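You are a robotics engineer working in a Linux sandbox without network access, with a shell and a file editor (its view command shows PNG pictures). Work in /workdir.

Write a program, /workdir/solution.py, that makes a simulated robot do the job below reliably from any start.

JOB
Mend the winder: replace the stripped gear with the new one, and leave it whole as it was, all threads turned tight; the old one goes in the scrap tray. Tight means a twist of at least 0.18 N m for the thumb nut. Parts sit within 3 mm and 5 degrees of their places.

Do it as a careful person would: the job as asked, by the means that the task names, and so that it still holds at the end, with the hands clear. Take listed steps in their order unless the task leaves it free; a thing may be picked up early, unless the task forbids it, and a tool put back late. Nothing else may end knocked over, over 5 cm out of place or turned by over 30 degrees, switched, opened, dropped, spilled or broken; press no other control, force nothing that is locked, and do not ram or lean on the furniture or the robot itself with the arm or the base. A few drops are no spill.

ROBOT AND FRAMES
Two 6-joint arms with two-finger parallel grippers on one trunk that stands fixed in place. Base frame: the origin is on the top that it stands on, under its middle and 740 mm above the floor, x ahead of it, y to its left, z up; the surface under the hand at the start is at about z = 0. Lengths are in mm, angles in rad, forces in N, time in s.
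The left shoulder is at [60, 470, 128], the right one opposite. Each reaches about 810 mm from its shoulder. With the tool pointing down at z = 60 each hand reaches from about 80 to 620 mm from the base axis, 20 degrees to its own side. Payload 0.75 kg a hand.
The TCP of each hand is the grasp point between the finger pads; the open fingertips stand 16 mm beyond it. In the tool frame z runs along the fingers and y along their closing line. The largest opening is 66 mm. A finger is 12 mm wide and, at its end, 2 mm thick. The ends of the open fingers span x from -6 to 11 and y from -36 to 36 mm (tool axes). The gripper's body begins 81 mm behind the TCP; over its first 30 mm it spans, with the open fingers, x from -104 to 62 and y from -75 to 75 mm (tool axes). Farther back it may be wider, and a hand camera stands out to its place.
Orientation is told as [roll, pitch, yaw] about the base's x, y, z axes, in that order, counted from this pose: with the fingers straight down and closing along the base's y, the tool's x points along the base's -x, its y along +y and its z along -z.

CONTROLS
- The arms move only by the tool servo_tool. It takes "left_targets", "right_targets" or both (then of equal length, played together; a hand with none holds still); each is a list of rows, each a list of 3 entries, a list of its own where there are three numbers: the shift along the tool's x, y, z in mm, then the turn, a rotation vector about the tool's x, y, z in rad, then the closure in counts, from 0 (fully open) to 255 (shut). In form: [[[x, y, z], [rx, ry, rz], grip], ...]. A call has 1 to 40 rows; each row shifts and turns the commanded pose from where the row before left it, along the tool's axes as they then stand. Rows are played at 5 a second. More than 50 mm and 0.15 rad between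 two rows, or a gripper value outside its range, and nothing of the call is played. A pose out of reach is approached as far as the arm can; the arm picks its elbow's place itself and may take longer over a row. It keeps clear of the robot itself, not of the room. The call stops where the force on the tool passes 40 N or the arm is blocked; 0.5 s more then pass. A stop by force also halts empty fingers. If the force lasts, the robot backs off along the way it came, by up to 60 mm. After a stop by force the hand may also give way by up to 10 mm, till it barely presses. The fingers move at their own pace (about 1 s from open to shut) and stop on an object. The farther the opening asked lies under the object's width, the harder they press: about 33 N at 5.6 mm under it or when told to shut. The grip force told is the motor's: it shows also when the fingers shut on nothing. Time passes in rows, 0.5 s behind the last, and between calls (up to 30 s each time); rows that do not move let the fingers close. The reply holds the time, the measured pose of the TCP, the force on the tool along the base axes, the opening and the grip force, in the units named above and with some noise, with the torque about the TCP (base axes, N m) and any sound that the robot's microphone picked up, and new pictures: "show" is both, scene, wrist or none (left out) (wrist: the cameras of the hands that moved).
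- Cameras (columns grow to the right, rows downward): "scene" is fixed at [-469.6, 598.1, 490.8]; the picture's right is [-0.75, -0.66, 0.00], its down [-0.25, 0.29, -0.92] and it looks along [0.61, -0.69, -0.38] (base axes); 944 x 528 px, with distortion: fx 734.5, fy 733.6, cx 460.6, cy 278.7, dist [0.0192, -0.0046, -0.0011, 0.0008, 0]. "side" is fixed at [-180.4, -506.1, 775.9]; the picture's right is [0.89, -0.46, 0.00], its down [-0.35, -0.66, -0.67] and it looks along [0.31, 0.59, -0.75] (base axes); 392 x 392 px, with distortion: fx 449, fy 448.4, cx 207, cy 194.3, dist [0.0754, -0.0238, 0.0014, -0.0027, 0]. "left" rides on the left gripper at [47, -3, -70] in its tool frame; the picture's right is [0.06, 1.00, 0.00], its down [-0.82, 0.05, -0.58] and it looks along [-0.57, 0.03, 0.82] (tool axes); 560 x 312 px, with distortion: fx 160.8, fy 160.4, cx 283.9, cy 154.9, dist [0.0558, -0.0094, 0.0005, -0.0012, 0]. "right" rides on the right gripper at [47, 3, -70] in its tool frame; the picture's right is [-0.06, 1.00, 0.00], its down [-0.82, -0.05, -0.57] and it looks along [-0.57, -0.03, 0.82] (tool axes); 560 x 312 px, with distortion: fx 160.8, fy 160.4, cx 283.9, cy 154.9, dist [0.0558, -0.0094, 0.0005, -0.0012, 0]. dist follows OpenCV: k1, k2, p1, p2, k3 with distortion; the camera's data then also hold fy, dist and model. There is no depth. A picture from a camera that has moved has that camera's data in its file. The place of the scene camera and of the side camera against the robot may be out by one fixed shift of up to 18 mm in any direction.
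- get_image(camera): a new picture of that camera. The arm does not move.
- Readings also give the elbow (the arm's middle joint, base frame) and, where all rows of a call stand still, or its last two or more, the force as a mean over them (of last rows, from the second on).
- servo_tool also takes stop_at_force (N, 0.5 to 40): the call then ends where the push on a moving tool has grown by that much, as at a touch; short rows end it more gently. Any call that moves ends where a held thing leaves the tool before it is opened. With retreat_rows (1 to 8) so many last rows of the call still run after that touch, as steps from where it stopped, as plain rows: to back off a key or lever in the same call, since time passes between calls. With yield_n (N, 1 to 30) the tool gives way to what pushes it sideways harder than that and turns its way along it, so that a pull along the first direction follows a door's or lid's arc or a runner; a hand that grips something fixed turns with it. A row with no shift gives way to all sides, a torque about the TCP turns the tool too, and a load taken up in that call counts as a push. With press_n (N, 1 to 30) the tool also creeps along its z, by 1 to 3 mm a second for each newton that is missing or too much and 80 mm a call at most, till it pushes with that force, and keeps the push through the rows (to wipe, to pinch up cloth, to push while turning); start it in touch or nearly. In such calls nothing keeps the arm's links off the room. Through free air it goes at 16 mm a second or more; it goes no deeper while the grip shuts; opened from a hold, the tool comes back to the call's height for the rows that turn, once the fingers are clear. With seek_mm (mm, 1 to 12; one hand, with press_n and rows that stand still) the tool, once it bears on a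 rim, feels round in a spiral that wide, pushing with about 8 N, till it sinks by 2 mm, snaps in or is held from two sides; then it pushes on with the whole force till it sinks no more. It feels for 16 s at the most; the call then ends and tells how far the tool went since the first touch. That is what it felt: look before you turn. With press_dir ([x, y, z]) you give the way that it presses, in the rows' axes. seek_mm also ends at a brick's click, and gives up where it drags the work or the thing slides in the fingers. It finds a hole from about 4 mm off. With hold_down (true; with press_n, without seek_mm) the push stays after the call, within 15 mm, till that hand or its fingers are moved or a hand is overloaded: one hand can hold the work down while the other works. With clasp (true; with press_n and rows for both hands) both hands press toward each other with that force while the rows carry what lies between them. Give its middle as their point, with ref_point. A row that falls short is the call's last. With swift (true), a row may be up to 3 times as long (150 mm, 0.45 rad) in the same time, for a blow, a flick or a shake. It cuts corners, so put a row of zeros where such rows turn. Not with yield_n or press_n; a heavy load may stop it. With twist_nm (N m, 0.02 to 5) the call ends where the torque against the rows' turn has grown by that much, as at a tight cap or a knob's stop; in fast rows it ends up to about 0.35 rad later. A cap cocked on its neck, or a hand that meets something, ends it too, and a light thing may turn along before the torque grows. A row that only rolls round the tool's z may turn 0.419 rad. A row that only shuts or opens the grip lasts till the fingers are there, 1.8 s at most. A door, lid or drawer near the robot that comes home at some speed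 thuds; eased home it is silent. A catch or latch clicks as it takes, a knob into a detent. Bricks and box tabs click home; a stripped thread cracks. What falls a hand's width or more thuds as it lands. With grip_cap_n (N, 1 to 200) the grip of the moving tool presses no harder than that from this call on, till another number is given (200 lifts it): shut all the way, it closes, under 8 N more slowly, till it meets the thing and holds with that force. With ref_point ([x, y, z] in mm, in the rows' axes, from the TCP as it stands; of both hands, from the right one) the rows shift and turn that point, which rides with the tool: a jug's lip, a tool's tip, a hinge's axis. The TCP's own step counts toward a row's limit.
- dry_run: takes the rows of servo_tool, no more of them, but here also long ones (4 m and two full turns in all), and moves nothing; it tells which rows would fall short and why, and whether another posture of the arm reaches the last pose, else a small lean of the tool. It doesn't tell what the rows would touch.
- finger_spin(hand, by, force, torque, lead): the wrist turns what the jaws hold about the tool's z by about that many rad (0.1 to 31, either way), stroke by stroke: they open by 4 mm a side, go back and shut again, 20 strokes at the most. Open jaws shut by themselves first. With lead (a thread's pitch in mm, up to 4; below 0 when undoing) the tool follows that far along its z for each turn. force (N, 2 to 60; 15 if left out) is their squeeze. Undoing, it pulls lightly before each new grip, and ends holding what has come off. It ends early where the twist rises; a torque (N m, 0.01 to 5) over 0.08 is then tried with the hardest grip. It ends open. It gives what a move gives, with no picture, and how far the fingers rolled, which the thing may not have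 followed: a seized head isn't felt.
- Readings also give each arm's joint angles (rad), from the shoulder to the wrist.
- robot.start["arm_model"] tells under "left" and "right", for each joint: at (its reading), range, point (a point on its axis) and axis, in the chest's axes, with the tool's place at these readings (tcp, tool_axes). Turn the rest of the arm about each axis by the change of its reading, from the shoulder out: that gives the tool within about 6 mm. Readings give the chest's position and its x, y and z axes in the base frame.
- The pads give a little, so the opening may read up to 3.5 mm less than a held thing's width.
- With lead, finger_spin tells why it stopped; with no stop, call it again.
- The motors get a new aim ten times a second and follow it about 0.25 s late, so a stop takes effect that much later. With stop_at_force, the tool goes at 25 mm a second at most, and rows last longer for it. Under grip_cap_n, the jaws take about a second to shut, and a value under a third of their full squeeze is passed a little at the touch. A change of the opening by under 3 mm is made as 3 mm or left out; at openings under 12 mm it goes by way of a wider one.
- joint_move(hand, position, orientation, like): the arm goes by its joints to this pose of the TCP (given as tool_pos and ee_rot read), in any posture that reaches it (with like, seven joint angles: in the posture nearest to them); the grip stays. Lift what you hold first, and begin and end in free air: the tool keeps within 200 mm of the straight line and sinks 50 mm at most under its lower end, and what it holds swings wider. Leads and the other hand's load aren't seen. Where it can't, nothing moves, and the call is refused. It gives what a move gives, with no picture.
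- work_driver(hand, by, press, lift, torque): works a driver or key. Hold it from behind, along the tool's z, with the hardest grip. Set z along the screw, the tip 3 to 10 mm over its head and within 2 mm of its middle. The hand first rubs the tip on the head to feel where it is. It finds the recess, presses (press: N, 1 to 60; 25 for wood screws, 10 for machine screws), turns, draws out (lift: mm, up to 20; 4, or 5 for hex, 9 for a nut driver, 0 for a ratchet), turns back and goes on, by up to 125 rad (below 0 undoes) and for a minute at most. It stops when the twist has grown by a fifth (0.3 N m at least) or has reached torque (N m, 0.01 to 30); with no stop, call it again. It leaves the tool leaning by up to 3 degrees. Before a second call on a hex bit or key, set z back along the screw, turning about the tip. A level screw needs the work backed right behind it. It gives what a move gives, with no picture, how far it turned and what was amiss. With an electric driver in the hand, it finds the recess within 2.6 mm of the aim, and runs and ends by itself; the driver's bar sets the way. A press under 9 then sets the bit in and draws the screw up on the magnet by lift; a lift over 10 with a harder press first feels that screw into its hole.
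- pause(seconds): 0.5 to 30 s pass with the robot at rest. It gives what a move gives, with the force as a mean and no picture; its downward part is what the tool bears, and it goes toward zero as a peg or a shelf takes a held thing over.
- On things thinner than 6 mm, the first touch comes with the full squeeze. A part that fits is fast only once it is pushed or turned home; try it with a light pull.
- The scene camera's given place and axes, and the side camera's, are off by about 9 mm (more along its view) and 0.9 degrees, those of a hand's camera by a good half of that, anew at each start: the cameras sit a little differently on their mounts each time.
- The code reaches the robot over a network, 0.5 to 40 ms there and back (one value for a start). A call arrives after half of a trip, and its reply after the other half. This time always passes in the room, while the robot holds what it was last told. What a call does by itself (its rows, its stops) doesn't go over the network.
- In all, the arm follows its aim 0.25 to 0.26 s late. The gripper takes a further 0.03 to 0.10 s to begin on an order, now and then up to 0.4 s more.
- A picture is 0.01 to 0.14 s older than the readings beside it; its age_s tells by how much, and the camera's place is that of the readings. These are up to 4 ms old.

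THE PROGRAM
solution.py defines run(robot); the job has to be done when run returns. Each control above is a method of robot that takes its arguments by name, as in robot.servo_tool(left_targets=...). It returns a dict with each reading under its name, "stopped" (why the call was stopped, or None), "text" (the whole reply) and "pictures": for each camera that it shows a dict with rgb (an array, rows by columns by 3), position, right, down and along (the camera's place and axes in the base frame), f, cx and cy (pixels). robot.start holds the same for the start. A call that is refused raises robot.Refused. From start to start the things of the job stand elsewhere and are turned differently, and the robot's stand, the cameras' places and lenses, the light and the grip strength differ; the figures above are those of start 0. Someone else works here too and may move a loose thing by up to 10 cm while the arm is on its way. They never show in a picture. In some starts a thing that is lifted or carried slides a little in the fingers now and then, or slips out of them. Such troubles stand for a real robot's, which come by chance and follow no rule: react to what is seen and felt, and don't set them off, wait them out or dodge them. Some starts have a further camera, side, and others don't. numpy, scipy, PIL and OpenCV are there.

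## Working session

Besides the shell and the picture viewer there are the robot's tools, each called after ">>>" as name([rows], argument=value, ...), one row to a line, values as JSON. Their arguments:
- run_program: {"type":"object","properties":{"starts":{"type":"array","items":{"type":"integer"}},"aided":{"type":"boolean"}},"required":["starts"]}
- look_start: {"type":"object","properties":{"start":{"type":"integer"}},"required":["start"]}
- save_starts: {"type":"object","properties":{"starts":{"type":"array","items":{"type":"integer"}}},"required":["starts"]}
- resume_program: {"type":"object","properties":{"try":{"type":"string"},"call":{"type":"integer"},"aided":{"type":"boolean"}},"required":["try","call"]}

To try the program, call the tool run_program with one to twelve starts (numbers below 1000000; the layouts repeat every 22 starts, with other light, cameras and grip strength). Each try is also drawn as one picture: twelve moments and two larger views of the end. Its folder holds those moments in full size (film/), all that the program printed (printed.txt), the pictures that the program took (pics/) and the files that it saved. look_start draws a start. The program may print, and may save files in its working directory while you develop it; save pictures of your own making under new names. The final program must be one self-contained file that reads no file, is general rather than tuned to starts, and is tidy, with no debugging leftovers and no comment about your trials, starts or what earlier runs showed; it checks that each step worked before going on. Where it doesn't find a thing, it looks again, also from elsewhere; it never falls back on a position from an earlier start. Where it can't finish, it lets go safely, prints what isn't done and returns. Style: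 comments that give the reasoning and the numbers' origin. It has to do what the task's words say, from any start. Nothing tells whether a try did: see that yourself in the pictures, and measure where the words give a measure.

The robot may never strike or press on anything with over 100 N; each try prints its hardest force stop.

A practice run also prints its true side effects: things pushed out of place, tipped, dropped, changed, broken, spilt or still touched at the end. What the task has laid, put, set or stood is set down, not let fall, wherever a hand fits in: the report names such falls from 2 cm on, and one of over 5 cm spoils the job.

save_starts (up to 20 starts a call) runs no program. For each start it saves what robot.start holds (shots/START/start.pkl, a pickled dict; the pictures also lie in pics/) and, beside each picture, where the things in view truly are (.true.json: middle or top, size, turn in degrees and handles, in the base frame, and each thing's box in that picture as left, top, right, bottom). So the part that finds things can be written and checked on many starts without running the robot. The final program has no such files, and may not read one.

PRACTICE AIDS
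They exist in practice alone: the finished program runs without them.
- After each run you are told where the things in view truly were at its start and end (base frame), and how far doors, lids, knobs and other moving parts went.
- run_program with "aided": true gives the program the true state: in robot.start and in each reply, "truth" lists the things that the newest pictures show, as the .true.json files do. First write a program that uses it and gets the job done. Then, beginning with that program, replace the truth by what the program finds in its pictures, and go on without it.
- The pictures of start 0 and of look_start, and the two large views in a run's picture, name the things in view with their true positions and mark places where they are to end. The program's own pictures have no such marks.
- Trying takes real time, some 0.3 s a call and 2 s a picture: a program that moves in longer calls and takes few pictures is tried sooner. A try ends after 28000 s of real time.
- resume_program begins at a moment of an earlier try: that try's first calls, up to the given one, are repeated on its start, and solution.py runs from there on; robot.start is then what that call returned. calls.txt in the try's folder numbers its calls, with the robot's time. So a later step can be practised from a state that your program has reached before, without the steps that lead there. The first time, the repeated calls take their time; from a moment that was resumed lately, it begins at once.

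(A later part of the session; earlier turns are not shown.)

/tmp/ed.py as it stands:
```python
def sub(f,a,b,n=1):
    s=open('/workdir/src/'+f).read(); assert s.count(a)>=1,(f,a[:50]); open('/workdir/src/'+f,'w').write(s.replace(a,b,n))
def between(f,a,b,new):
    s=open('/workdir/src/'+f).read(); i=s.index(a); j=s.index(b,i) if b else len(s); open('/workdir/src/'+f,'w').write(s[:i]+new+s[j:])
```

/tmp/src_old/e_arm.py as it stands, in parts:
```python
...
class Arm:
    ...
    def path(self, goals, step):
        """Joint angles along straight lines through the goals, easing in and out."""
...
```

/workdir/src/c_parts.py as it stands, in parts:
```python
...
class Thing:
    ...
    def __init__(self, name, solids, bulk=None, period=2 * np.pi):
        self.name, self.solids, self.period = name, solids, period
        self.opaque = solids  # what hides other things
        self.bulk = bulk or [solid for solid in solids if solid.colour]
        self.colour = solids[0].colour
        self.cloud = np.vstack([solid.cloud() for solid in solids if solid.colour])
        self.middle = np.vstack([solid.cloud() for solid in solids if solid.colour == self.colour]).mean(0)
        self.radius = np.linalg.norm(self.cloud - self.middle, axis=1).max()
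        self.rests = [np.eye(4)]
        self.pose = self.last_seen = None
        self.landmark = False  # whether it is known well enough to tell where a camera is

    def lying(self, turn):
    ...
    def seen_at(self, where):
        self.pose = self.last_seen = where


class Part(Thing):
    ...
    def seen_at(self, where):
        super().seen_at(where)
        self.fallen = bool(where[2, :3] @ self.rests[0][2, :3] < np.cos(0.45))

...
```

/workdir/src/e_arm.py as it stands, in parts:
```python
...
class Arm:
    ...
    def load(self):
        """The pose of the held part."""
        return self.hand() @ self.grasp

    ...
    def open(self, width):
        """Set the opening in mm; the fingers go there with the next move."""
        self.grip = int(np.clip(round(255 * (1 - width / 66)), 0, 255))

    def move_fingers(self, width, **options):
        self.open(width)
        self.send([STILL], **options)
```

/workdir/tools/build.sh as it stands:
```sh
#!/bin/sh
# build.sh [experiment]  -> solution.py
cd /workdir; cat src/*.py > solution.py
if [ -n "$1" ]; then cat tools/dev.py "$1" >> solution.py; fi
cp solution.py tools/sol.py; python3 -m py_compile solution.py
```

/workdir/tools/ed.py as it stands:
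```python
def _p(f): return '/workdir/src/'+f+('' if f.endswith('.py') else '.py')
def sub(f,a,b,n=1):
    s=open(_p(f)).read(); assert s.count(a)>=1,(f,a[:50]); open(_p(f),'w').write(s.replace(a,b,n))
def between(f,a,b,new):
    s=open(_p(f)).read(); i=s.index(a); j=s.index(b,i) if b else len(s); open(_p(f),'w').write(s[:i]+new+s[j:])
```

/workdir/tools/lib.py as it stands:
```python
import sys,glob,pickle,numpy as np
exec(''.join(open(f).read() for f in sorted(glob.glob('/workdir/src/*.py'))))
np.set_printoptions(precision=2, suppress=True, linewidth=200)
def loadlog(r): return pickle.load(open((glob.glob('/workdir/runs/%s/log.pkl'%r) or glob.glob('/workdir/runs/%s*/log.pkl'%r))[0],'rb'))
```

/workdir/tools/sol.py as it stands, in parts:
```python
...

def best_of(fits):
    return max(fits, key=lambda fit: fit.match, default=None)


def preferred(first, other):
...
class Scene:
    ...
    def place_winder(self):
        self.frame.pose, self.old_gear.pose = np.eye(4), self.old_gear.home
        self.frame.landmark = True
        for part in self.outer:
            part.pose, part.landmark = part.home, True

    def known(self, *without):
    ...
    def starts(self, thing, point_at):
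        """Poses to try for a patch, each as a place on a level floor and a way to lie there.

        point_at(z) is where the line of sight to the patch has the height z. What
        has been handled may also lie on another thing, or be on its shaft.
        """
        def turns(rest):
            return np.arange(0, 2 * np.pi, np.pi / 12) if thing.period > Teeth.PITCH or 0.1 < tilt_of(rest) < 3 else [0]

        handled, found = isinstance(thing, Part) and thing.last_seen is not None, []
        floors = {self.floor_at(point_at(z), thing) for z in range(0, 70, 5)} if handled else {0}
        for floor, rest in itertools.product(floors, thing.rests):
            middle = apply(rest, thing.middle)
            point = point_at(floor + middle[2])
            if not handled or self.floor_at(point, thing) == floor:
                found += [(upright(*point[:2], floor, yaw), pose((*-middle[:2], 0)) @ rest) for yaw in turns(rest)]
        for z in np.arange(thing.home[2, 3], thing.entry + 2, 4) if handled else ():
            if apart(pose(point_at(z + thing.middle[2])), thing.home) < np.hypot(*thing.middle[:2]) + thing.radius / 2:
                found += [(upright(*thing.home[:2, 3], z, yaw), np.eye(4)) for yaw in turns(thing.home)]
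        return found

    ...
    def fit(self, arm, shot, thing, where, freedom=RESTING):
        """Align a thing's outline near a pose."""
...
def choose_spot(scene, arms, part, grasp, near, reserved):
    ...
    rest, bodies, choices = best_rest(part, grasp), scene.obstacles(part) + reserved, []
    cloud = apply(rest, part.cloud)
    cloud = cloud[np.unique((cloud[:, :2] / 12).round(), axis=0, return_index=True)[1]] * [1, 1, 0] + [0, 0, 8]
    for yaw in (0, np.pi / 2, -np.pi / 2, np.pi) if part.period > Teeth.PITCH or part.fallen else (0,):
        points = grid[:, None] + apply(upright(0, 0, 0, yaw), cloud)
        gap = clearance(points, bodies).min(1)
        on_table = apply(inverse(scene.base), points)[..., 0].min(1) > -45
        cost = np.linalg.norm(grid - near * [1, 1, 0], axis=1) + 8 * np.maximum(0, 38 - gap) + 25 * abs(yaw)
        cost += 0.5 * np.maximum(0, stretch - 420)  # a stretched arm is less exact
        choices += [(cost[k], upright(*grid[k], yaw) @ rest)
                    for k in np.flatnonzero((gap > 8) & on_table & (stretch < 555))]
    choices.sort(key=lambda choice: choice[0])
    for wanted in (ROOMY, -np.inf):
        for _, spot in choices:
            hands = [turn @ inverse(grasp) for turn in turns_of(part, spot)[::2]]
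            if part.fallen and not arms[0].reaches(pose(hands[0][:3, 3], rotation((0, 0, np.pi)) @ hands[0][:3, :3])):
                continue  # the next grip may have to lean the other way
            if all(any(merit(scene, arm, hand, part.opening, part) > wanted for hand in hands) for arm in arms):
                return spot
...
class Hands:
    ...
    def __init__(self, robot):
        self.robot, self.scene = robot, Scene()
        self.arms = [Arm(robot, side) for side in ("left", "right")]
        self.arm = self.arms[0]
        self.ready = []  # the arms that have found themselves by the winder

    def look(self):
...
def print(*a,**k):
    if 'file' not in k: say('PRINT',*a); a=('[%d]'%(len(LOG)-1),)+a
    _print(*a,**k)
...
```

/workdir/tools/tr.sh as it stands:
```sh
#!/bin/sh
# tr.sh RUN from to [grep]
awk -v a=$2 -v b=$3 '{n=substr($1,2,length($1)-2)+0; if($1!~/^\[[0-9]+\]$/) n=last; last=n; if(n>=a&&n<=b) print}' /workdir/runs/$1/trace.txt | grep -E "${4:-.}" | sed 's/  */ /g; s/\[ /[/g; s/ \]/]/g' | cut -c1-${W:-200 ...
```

```bash
cd /workdir/tools; python3 - <<'E'
from lib import *
import os
for d in sorted(glob.glob('/workdir/runs/0[12]*_start*')):
    if not os.path.exists(d+'/log.pkl'): continue
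    try: L=pickle.load(open(d+'/log.pkl','rb'))
    except Exception: continue
    snaps=[i for i,e in enumerate(L) if e['out'].get('heard') and 'snap' in str(e['out']['heard'])]
    if not snaps: continue
    def y(i,n):
        t=[t for t in L[i]['out'].get('truth',[]) if t['name']==n]
        return (t[0]['yaw'],t[0]['tilt']) if t else None
    s=snaps[0]
    rows=[(i-s,y(i,'crank'),y(i,'drive gear')) for i in range(max(0,s-22),min(len(L),s+9))]
    out=[];last=None
    for r in rows:
        if r[1] and r[1:]!=last: out.append('%d:c%.0f/%.0f g%s'%(r[0],r[1][0],r[1][1],r[2] and round(r[2][0]))); last=r[1:]
    print(os.path.basename(d),' '.join(out[-8:]))
E
```

```text
014_start5 -6:c-89/3 g-90 -5:c-88/3 g-90 -4:c-89/2 g-89 -3:c-88/2 g-88 -2:c-88/1 g-88 -1:c-87/1 g-88 0:c-85/1 g-86 1:c-85/0 g-86
018_start10 -17:c-89/4 g-85 -16:c-88/5 g-85 -15:c-89/5 g-85 -13:c-89/4 g-85 -10:c-91/6 g-85 -4:c-91/0 g-85 -2:c-91/1 g-85 1:c-91/0 g-85
018_start5 -8:c-85/6 g-90 -7:c-86/6 g-90 -6:c-91/6 g-90 -5:c-94/6 g-90 -1:c-95/3 g-90 0:c-95/2 g-91 1:c-96/1 g-92 4:c-95/0 g-91
020_start0 -13:c-90/1 g-90 -11:c-90/0 g-90 -8:c-90/0 g-90 -7:c-90/0 g-90 -1:c-91/0 g-90 0:c-92/1 g-90 2:c-92/1 g-90 4:c-90/0 g-88
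020_start5 -14:c-2/17 g-90 -13:c-92/1 g-90 -12:c-89/1 g-90 -11:c-89/0 g-90 -8:c-89/0 g-90 -4:c-89/0 g-90 -3:c-89/1 g-90 0:c-89/0 g-90
021_start11 -22:c-90/17 g-90 -11:c-90/0 g-90 -5:c-89/0 g-90
021_start12 -12:c-89/1 g-90 -11:c-89/0 g-90 -9:c-90/0 g-90 -7:c-90/0 g-90 -4:c-90/0 g-90 -1:c-90/1 g-90 2:c-90/1 g-90 3:c-90/0 g-90
021_start14 -22:c0/17 g-92 -15:c1/17 g-92 -14:c2/17 g-92 -13:c-90/1 g-92 -11:c-90/0 g-92 -7:c-90/0 g-92 -5:c-90/0 g-92 3:c-90/0 g-93
021_start16 -22:c-90/17 g-95 -11:c-90/0 g-95 -10:c-90/1 g-95 -9:c-90/0 g-95 -8:c-90/1 g-95 -7:c-90/0 g-95 -3:c-90/1 g-95 0:c-90/0 g-95
021_start2 -15:c-91/17 g-90 -14:c-90/17 g-90 -13:c-90/0 g-90 -11:c-90/1 g-90 -10:c-90/0 g-90 -6:c-90/0 g-90 -3:c-90/1 g-90 0:c-90/0 g-90
021_start6 -13:c-90/0 g-90 -11:c-90/1 g-90 -3:c-89/1 g-90 -2:c-88/1 g-90 -1:c-87/1 g-90 0:c-87/0 g-90 4:c-89/0 g-92 6:c-89/0 g-91
021_start8 -22:c-90/17 g-90 -14:c-91/18 g-90 -13:c-90/0 g-90 -12:c-90/1 g-90 -11:c-90/0 g-90 -7:c-90/0 g-90 -6:c-90/0 g-90
021_start9 -17:c0/18 g-91 -16:c-90/1 g-91 -15:c-89/1 g-91 -9:c-89/1 g-91 -7:c-89/1 g-90 -3:c-89/1 g-90 2:c-89/1 g-90 3:c-89/0 g-90
022_start1 -17:c-92/17 g-90 -15:c-90/1 g-90 -14:c-90/0 g-90 -12:c-90/1 g-90 -11:c-90/0 g-90 -9:c-90/0 g-90 -3:c-90/1 g-90 0:c-90/0 g-90
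022_start10 -19:c-90/18 g-90 -18:c-90/0 g-90 -15:c-89/0 g-90 -14:c-90/0 g-90 -13:c-90/1 g-90 -6:c-90/1 g-90 -2:c-90/2 g-90 0:c-90/0 g-90
022_start17 -22:c-90/17 g-92 -19:c-91/17 g-92 -17:c-90/0 g-92 -15:c-90/1 g-92 -10:c-90/1 g-92 -9:c-90/1 g-90 -6:c-90/1 g-90 0:c-90/0 g-90
022_start18 -22:c0/17 g-91 -17:c-1/17 g-91 -16:c-91/1 g-91 -15:c-90/0 g-91 -14:c-90/1 g-91 -8:c-90/1 g-90 -5:c-90/0 g-90 -2:c-90/0 g-90
022_start20 -10:c-91/1 g-90 -9:c-90/1 g-90 -8:c-90/0 g-90 -7:c-90/0 g-90 -5:c-90/1 g-90 -4:c-90/0 g-90 -1:c-90/1 g-90 0:c-90/0 g-90
022_start25 -17:c-91/0 g-90 -16:c-90/1 g-90 -15:c-90/0 g-90 -13:c-90/1 g-90 -9:c-90/1 g-90 -3:c-90/1 g-90 -1:c-91/1 g-90 2:c-91/0 g-90
022_start28 -22:c-90/17 g-90 -14:c-90/2 g-90 -13:c-90/1 g-90 -8:c-90/1 g-90 -2:c-90/1 g-90 3:c-90/0 g-90
022_start29 -22:c-90/17 g-90 -19:c-89/17 g-90 -17:c-90/0 g-90 -10:c-90/0 g-91
022_start4 -19:c-91/17 g-90 -17:c-91/2 g-90 -16:c-90/1 g-90 -15:c-89/2 g-90 -13:c-89/1 g-90 -12:c-90/1 g-90 -10:c-90/0 g-90 -5:c-90/0 g-90
024_start1 -22:c-90/17 g-90 -14:c-90/0 g-90 -13:c-89/0 g-90 -12:c-90/1 g-90 -9:c-90/1 g-90 -3:c-90/1 g-90 3:c-90/0 g-90
024_start15 -17:c1/17 g-90 -15:c-90/0 g-90 -13:c-90/1 g-90 -10:c-90/1 g-90 -6:c-90/1 g-90 -3:c-91/1 g-90 -1:c-92/1 g-90 0:c-92/0 g-90
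024_start19 -11:c-91/17 g-91 -9:c-90/0 g-91 -7:c-90/1 g-91 -5:c-90/0 g-91 -4:c-90/1 g-91 -2:c-90/0 g-91 0:c-90/1 g-91 3:c-90/0 g-91
024_start21 -22:c-90/17 g-90 -14:c-90/1 g-90 -13:c-90/0 g-90 -11:c-90/1 g-90 -10:c-90/1 g-90 -1:c-90/1 g-90 2:c-90/0 g-90
024_start28 -15:c-90/1 g-90 -14:c-90/0 g-90 -13:c-90/1 g-90 -11:c-90/1 g-90 -2:c-90/1 g-90 -1:c-89/1 g-90 0:c-88/0 g-90 4:c-89/0 g-91
024_start29 -8:c-89/1 g-90 -2:c-88/1 g-90 -1:c-87/1 g-90 0:c-83/1 g-90 2:c-89/1 g-96 4:c-91/1 g-97 5:c-90/1 g-97 6:c-90/0 g-96
024_start3 -13:c-89/0 g-91 -12:c-89/1 g-91 -9:c-89/2 g-92 -7:c-89/1 g-92 -5:c-89/2 g-92 -4:c-89/2 g-92 0:c-89/1 g-92 2:c-89/0 g-92
```

```bash
cd /workdir/tools; python3 - <<'E'
from ed import *
sub('c_parts','''        self.pose = self.last_seen = None
''','''        self.pose = self.last_seen = None
        self.untouched = True  # then it stands upright on the bare table, even if someone has moved it
''')
sub('g_scene','''        self.frame.pose, self.old_gear.pose = np.eye(4), self.old_gear.home
        self.frame.landmark = True
        for part in self.outer:
            part.pose, part.landmark = part.home, True
''','''        self.frame.pose, self.frame.landmark = np.eye(4), True
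        for part in self.outer + [self.old_gear]:
            part.seen_at(part.home)
            part.untouched, part.landmark = False, part in self.outer
''')
sub('g_scene','''        point_at(z) is where the line of sight to the patch has the height z. What
        has been handled may also lie on another thing, or be on its shaft.''','''        point_at(z) is where the line of sight to the patch has the height z. A part
        may also have fallen over, lie on another thing, or be on its shaft.''')
sub('g_scene','''        handled, found = isinstance(thing, Part) and thing.last_seen is not None, []
''','''        handled, found = not thing.untouched, []
''')
sub('g_scene','itertools.product(floors, thing.rests):','itertools.product(floors, thing.rests if handled else thing.rests[:1]):')
sub('i_job','''        arm = self.arm
        arm.move_fingers(0)
''','''        arm, part.untouched = self.arm, False
        arm.move_fingers(0)
''')
sub('d_vision','''def best_of(fits):
    return max(fits, key=lambda fit: fit.match, default=None)
''','''def best_of(fits):
    """The fit with the most evidence for it: a long outline that matches counts for more than a short one."""
    return max(fits, key=lambda fit: (fit.match - 0.4) * fit.count, default=None)
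''')
sub('h_plan','(stretch < 555)','(stretch < 590)')
sub('h_plan','cost += 0.5 * np.maximum(0, stretch - 420)  # a stretched arm is less exact','cost += np.interp(stretch, (420, 555, 590), (0, 70, 400))  # a stretched arm is less exact')
E
cat refit.py | head -40; cat replay.py | head -40
```

```text
# replay the vision of a logged run with the present code (poses as logged)
from show import *
import time
class A: pass
def arm_of(n,T):
    a=A(); a.width=n['width']; a.hand=lambda:n['hand']; a.held=T.get(n['held']); a.grasp=n['grasp']; a.load=lambda:n['hand']@a.grasp; return a
def scene_at(L,i):
    s,n=shot_of(L,i); sc=Scene(); T={t.name:t for t in sc.things}; sc.base=n['base']
    for k,p in n['poses'].items(): T[k].pose=T[k].last_seen=p; T[k].landmark=k in n['marks']
    return s,n,sc,T,arm_of(n,T)
def brief(m): return 'None' if m is None else '%s yaw %.1f tilt %.1f'%(m[:3,3].round(1),np.degrees(yaw_of(m)),np.degrees(tilt_of(m)))
def true(L,i,name):
    name={'cover':'gear cover'}.get(name,name); o=[x for x in L[0]['out']['truth'] if x['name']=='thumb nut'][0]['centre']
    t=[x for x in L[i]['out'].get('truth',[]) if x['name']==name]
    return t and (np.array(t[0]['centre'])-[o[0],o[1],0],wrap(t[0]['yaw']+90,360),t[0]['tilt'])
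if __name__=='__main__':
  for run in sys.argv[2:]:
    L=loadlog(run); name=sys.argv[1]
    for i,e in enumerate(L):
        if not any(x.get('track')==name for x in e.get('notes',[])): continue
        s,n,sc,T,a=scene_at(L,i); t=T[name]; t0=time.time()
        if a.held is t:
            f=align_thing(s,t,a.load(),carried(SLIDING,inverse(PADS)@a.grasp),[(finger_solids(a.width),a.hand())])
        elif t.pose is not None: f=sc.fit(a,s,t,t.pose)
        else: continue
        print(run[-3:],i,'H' if a.held is t else '-','%.2f/%d'%(f.match,f.count),brief(f.pose),*true(L,i,name),'%.1fs'%(time.time()-t0))
# replay the fixes of a run through the current filter
from show import *
from rebuild import Fake
import builtins
def replay(run,upto=10**9,side=None,verbose=True,hook=None):
    L=loadlog(run); sc=Scene(); T={t.name:t for t in sc.things}; rb=Fake(L[0]['out'])
    arms={s:Arm(rb,s) for s in('left','right')}; ready=set(); first=True; res=[]
    G=globals(); 
    for i,e in enumerate(L[:upto+1]):
        ns=[x for x in e.get('notes',[]) if 'camera' in x]
        if not ns: continue
        n=ns[-1]; a=arms[n['side']]
        if first:
            for b in arms.values(): b.base=n['base']
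            first=False
        if side and n['side']!=side: continue
        sc.base=n['base']
        for t in sc.things: t.pose=n['poses'].get(t.name); t.landmark=t.name in n['marks']
        a.read([x['out'] for x in L[:i+1] if n['side']+'_tool_pos' in x['out']][-1])
        a.held=T.get(n['held']); a.grasp=n['grasp']
        s=Shot(unpack(e['out']['pictures'][n['side']])); h0=a.hand(); FIT.clear()
        if hook: hook(i,sc,a,s)
        ok=sc.fix(a,s,rough=a not in ready)
        if ok: ready.add(a)
        h=a.hand(); f=FIT[-1] if FIT else None
        res.append((i,ok,[(x.match,x.count) for x in FIT],h[:3,3]-h0[:3,3],h[:3,3]-n['hand'][:3,3]))
        if verbose: print(i,a.side[0],ok,' '.join('%.2f/%d'%(x.match,x.count) for x in FIT),'hand',h[:3,3].round(1),'moved',(h[:3,3]-h0[:3,3]).round(1),'%.1fdeg'%np.degrees(np.linalg.norm(untwist(inverse(h)@h0)[3:])),'vs run',(h[:3,3]-n['hand'][:3,3]).round(1),'age',e['out']['pictures'][n['side']].get('age_s'))
    return L,sc,arms,res
import lib
FIT=[]; _al=lib.align
def _w(*a,**k):
    r=_al(*a,**k); FIT.append(r); return r
lib.align=_w
if __name__=='__main__':
    replay(sys.argv[1],int(sys.argv[2]),sys.argv[3] if len(sys.argv)>3 else None)
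```

```bash
cd /workdir/tools; W=230 ./tr.sh 024_start19 176 215 | grep -v " fix "
```

```text
[176] move 1 miss [-0.5 -0.5 1.6] hand [0.6 1.6 118.6] yaw 0.79 w 43.1 F [0.1 0.8 -8.7] Tz 0.00
[176] track cover True 0.83/156 [-0.1 0.2 15.6] yaw 0.3 tilt 1.0 | TRUE [-1. 15. 37.] yaw 0 tilt 0 z [16.0, 59.0]
[176] ===== screwing the thumb nut tight t=389
[177] move 2 miss [0.4 -1.6 0.1] hand [111.5 -56.1 73.5] yaw -1.79 w 40.3 F [2.3 -4.6 6.2] Tz -0.01
[177] track thumb nut True 0.97/75 [111.2 -55.1 -1.2] yaw 107.9 tilt 0.2 | TRUE [111. -55. 6.] yaw -163 tilt 0 z [0.0, 12.0]
[178] move 1 miss [0.1 0.8 0.4] hand [111.5 -54.4 36.8] yaw -1.78 w 40.3 F [2.8 -2.5 5.2] Tz 0.00
[178] track thumb nut True 0.92/76 [111.1 -54.9 -1.] yaw 107.9 tilt 0.8 | TRUE [111. -55. 6.] yaw -163 tilt 0 z [0.0, 12.0]
[178] settle 0.8 hand [111.7 -54.3 36.7] yaw -1.78 w 40.3 F [2.8 -2.5 5.2] Tz 0.00
[179] move 1 miss [-0.6 1. -1.3] hand [110.5 -54.2 17.2] yaw -1.77 w 40.3 F [-1.7 2. 4.] Tz -0.05
[179] track thumb nut True 0.83/75 [111.2 -55.3 -0.9] yaw 107.9 tilt 1.1 | TRUE [111. -55. 6.] yaw -163 tilt 0 z [0.0, 12.0]
[182] settle 0.6 hand [111.6 -55.5 19.2] yaw -1.78 w 40.3 F [8.4 -8.3 -0.1] Tz -0.02
[183] fingers 0 gf 32.8 hand [111.6 -55.4 19.1] yaw -1.78 w 24.8 F [9.1 -8.9 0.3] Tz 0.01
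[184] move 1 miss [0.4 -0.3 -0.7] hand [112. -55.7 34.3] yaw -1.78 w 24.8 F [-0.8 0.2 -7.7] Tz -0.02 load [112. -55.8 14.3]
[184] grasp thumb nut 0.88 in hand [-0.8 -0. 20.2] lean [-0.2 0.] w 24.8 load [111.9 -56.1 14.1] yaw 107.9 tilt 1.0 | TRUE [111. -56. 21.] yaw -160 tilt 0 z [15.0, 27.0]
[185] > stopped in row 7 (left hand): the held thing left the tool; the commanded pose is now the measured one
[185] PRINT While screwing the thumb nut tight: the thumb nut slipped out of the fingers.
[186] sync hand [108.5 -54. 80.5] yaw -1.73 w 0.0 F [0.1 -0.6 4.4] Tz 0.00
[187] fingers 14.0 gf 0.1 hand [108.9 -54.3 80.2] yaw -1.73 w 13.9 F [8.7 -7.8 3.1] Tz -0.05
[188] move 1 miss [0.6 -0.7 2.4] hand [109.5 -55. 137.6] yaw -1.72 w 13.9 F [-0.2 0.7 -9.1] Tz -0.02
[189] move 1 miss [0.1 -0.8 3.8] hand [94.5 -55.7 173.8] yaw -0.01 w 13.9 F [1.3 -1.7 -7.3] Tz -0.05
[189] find thumb nut [('0.94', [110.0, -50.0, 0.0], 0), ('0.74', [114.0, -49.0, 13.0], 90), ('0.74', [114.0, -50.0, 13.0], 90), ('0.74', [102.0, -50.0, 13.0], 90)]
[189] track thumb nut True 0.78/76 0.59/78 0.59/77 0.54/78 [108.6 -49.9 -0.6] yaw -1.6 tilt 0.4 | TRUE [109. -50. 6.] yaw -159 tilt 0 z [0.0, 12.0]
[190] move 1 miss [0.6 -0.6 2.8] hand [109.6 -50.3 76.7] yaw -1.85 w 40.0 F [1.6 -1.9 5.6] Tz 0.00
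[190] track thumb nut True 0.91/75 [109.4 -49.9 -1.1] yaw -1.6 tilt 0.3 | TRUE [109. -50. 6.] yaw -159 tilt 0 z [0.0, 12.0]
[191] move 1 miss [0.2 -0. 2.6] hand [109.7 -49.8 39.] yaw -1.86 w 40.0 F [2.5 -1.6 5.5] Tz 0.07
[191] track thumb nut True 0.94/75 [109.3 -49.8 -1.] yaw -1.6 tilt 0.7 | TRUE [109. -50. 6.] yaw -159 tilt 0 z [0.0, 12.0]
[192] settle 0.3 hand [109.4 -50.6 37.] yaw -1.86 w 40.0 F [-13.3 15.2 -0.5] Tz 0.01
[193] move 1 miss [0.9 -0.1 2.2] hand [110.2 -50.2 20.6] yaw -1.86 w 40.0 F [3.3 -2.4 4.9] Tz -0.01
[193] track thumb nut True 0.76/75 [109.2 -50.2 -1.] yaw -1.6 tilt 0.9 | TRUE [109. -50. 6.] yaw -159 tilt 0 z [0.0, 12.0]
[194] settle 1.0 hand [109. -49.7 17.7] yaw -1.86 w 40.0 F [-10.5 11.4 0.6] Tz 0.05
[195] fingers 0 gf 32.9 hand [108.8 -50.1 17.7] yaw -1.86 w 24.8 F [-8.1 7.6 2.3] Tz 0.00
[196] move 1 miss [0.1 0.4 0.2] hand [108.9 -49.7 33.8] yaw -1.86 w 24.8 F [-2.2 0.7 -9.3] Tz -0.01 load [108.7 -49.6 15.2]
[196] grasp thumb nut 0.90 in hand [-0.2 0.1 19.] lean [-0.2 0.] w 24.8 load [108.6 -49.6 15.1] yaw -1.5 tilt 1.0 | TRUE [108. -49. 22.] yaw -160 tilt 0 z [16.0, 28.0]
[197] move 2 miss [1.3 -1.8 2.6] hand [1.4 -2. 107.6] yaw 1.80 w 24.8 F [10.3 -13.5 0.3] Tz -0.08 load [1.3 -1.9 88.6]
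[197] grasp thumb nut 0.90 in hand [-0. 0.1 20.] lean [-0.2 0.] w 24.8 load [1.7 -2.1 87.5] yaw -151.7 tilt 0.3 | TRUE [2. -2. 94.] yaw 50 tilt 1 z [88.0, 101.0]
[198] move 1 miss [-0.1 -0.8 0.5] hand [0. -0.9 92.5] yaw 1.81 w 24.8 F [2. -2.4 4.5] Tz -0.01 load [-0.1 -0.8 72.5]
[198] grasp thumb nut 0.94 in hand [-0. 0.1 20.] lean [-0.2 0.1] w 24.8 load [0.1 -0.7 72.1] yaw -151.6 tilt 0.1 | TRUE [0. -1. 79.] yaw 50 tilt 1 z [73.0, 86.0]
[198] settle 0.9 hand [0.2 -0.8 92.1] yaw 1.81 w 24.8 F [2. -2.4 4.5] Tz -0.01 load [0.1 -0.7 72.1]
[199] dip 7.1 hand [0.3 -0.1 84.7] yaw 1.81 w 24.8 F [-3.3 6.5 1.2] Tz 0.01 load [-0. 0.3 64.7]
[201] touch 6.7 hand [0.3 -0.1 84.7] yaw 1.81 w 24.8 F [-2.2 5.1 11.7] Tz 0.02 load [-0. 0.3 64.7]
[202] roll -5.51 True hand [0. 0.1 82.5] yaw 2.59 w 24.8 F [-2.6 5. 8.1] Tz 0.07 load [-0.2 0.5 62.5]
[203] move 1 miss [-0.6 0.1 -5.3] hand [-0.5 0.3 85.2] yaw 2.60 w 24.8 F [-3.5 4.5 -25.] Tz 0.03 load [-0.8 0.8 65.2]
[204] relax hand [-0.5 0.3 85.2] yaw 2.60 w 24.8 F [0.3 0.2 -5.5] Tz 0.01 load [-0.8 0.8 65.2]
[205] fingers 40.4 gf 0.0 hand [-0.7 0.2 85.2] yaw 2.60 w 40.9 F [-1.6 0.8 -0.5] Tz -0.01
[206] roll 5.49 True hand [-0.2 0. 85.7] yaw 1.79 w 40.9 F [-3.5 3.6 -3.3] Tz -0.02
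[206] track thumb nut True 0.83/76 [0.2 0.1 63.7] yaw -0.0 tilt 1.1 | TRUE [0. 0. 71.] yaw 94 tilt 0 z [65.0, 77.0]
[208] settle 0.7 hand [-0.2 -0.4 84.1] yaw 1.79 w 40.9 F [-3.1 4.7 2.6] Tz 0.03
[209] fingers 0 gf 33.5 hand [0.2 0.9 82.2] yaw 1.79 w 25.7 F [-5.8 9.9 0.5] Tz 0.01
[210] roll -0.15 True hand [0.4 0.9 82.2] yaw 1.65 w 25.7 F [-3.8 5.5 1.1] Tz 0.10
[211] roll -4.95 True hand [-0.9 0.2 81.6] yaw 2.98 w 25.4 F [-1. 1.4 3.5] Tz 0.08
[212] fingers 40.4 gf 0.0 hand [-1.2 0.1 81.6] yaw 2.98 w 40.6 F [0. -0.4 -1.6] Tz -0.07
[213] roll 5.10 True hand [-0.2 0.2 81.4] yaw 1.78 w 40.6 F [-2.6 4.6 0.1] Tz 0.05
[213] track thumb nut True 0.86/75 [0.3 0.1 63.2] yaw -0.1 tilt 2.0 | TRUE [0. 0. 70.] yaw 160 tilt 0 z [64.0, 76.0]
[214] settle 0.9 hand [0.1 0.1 83.7] yaw 1.78 w 40.6 F [5.4 -6.7 -4.3] Tz -0.03
[215] fingers 0 gf 33.2 hand [0.6 0.2 84.1] yaw 1.78 w 24.8 F [2.3 -3.7 -2.6] Tz 0.05
```

```bash
cd /workdir; tools/build.sh /tmp/e0.py && echo built
```

```text
built
```

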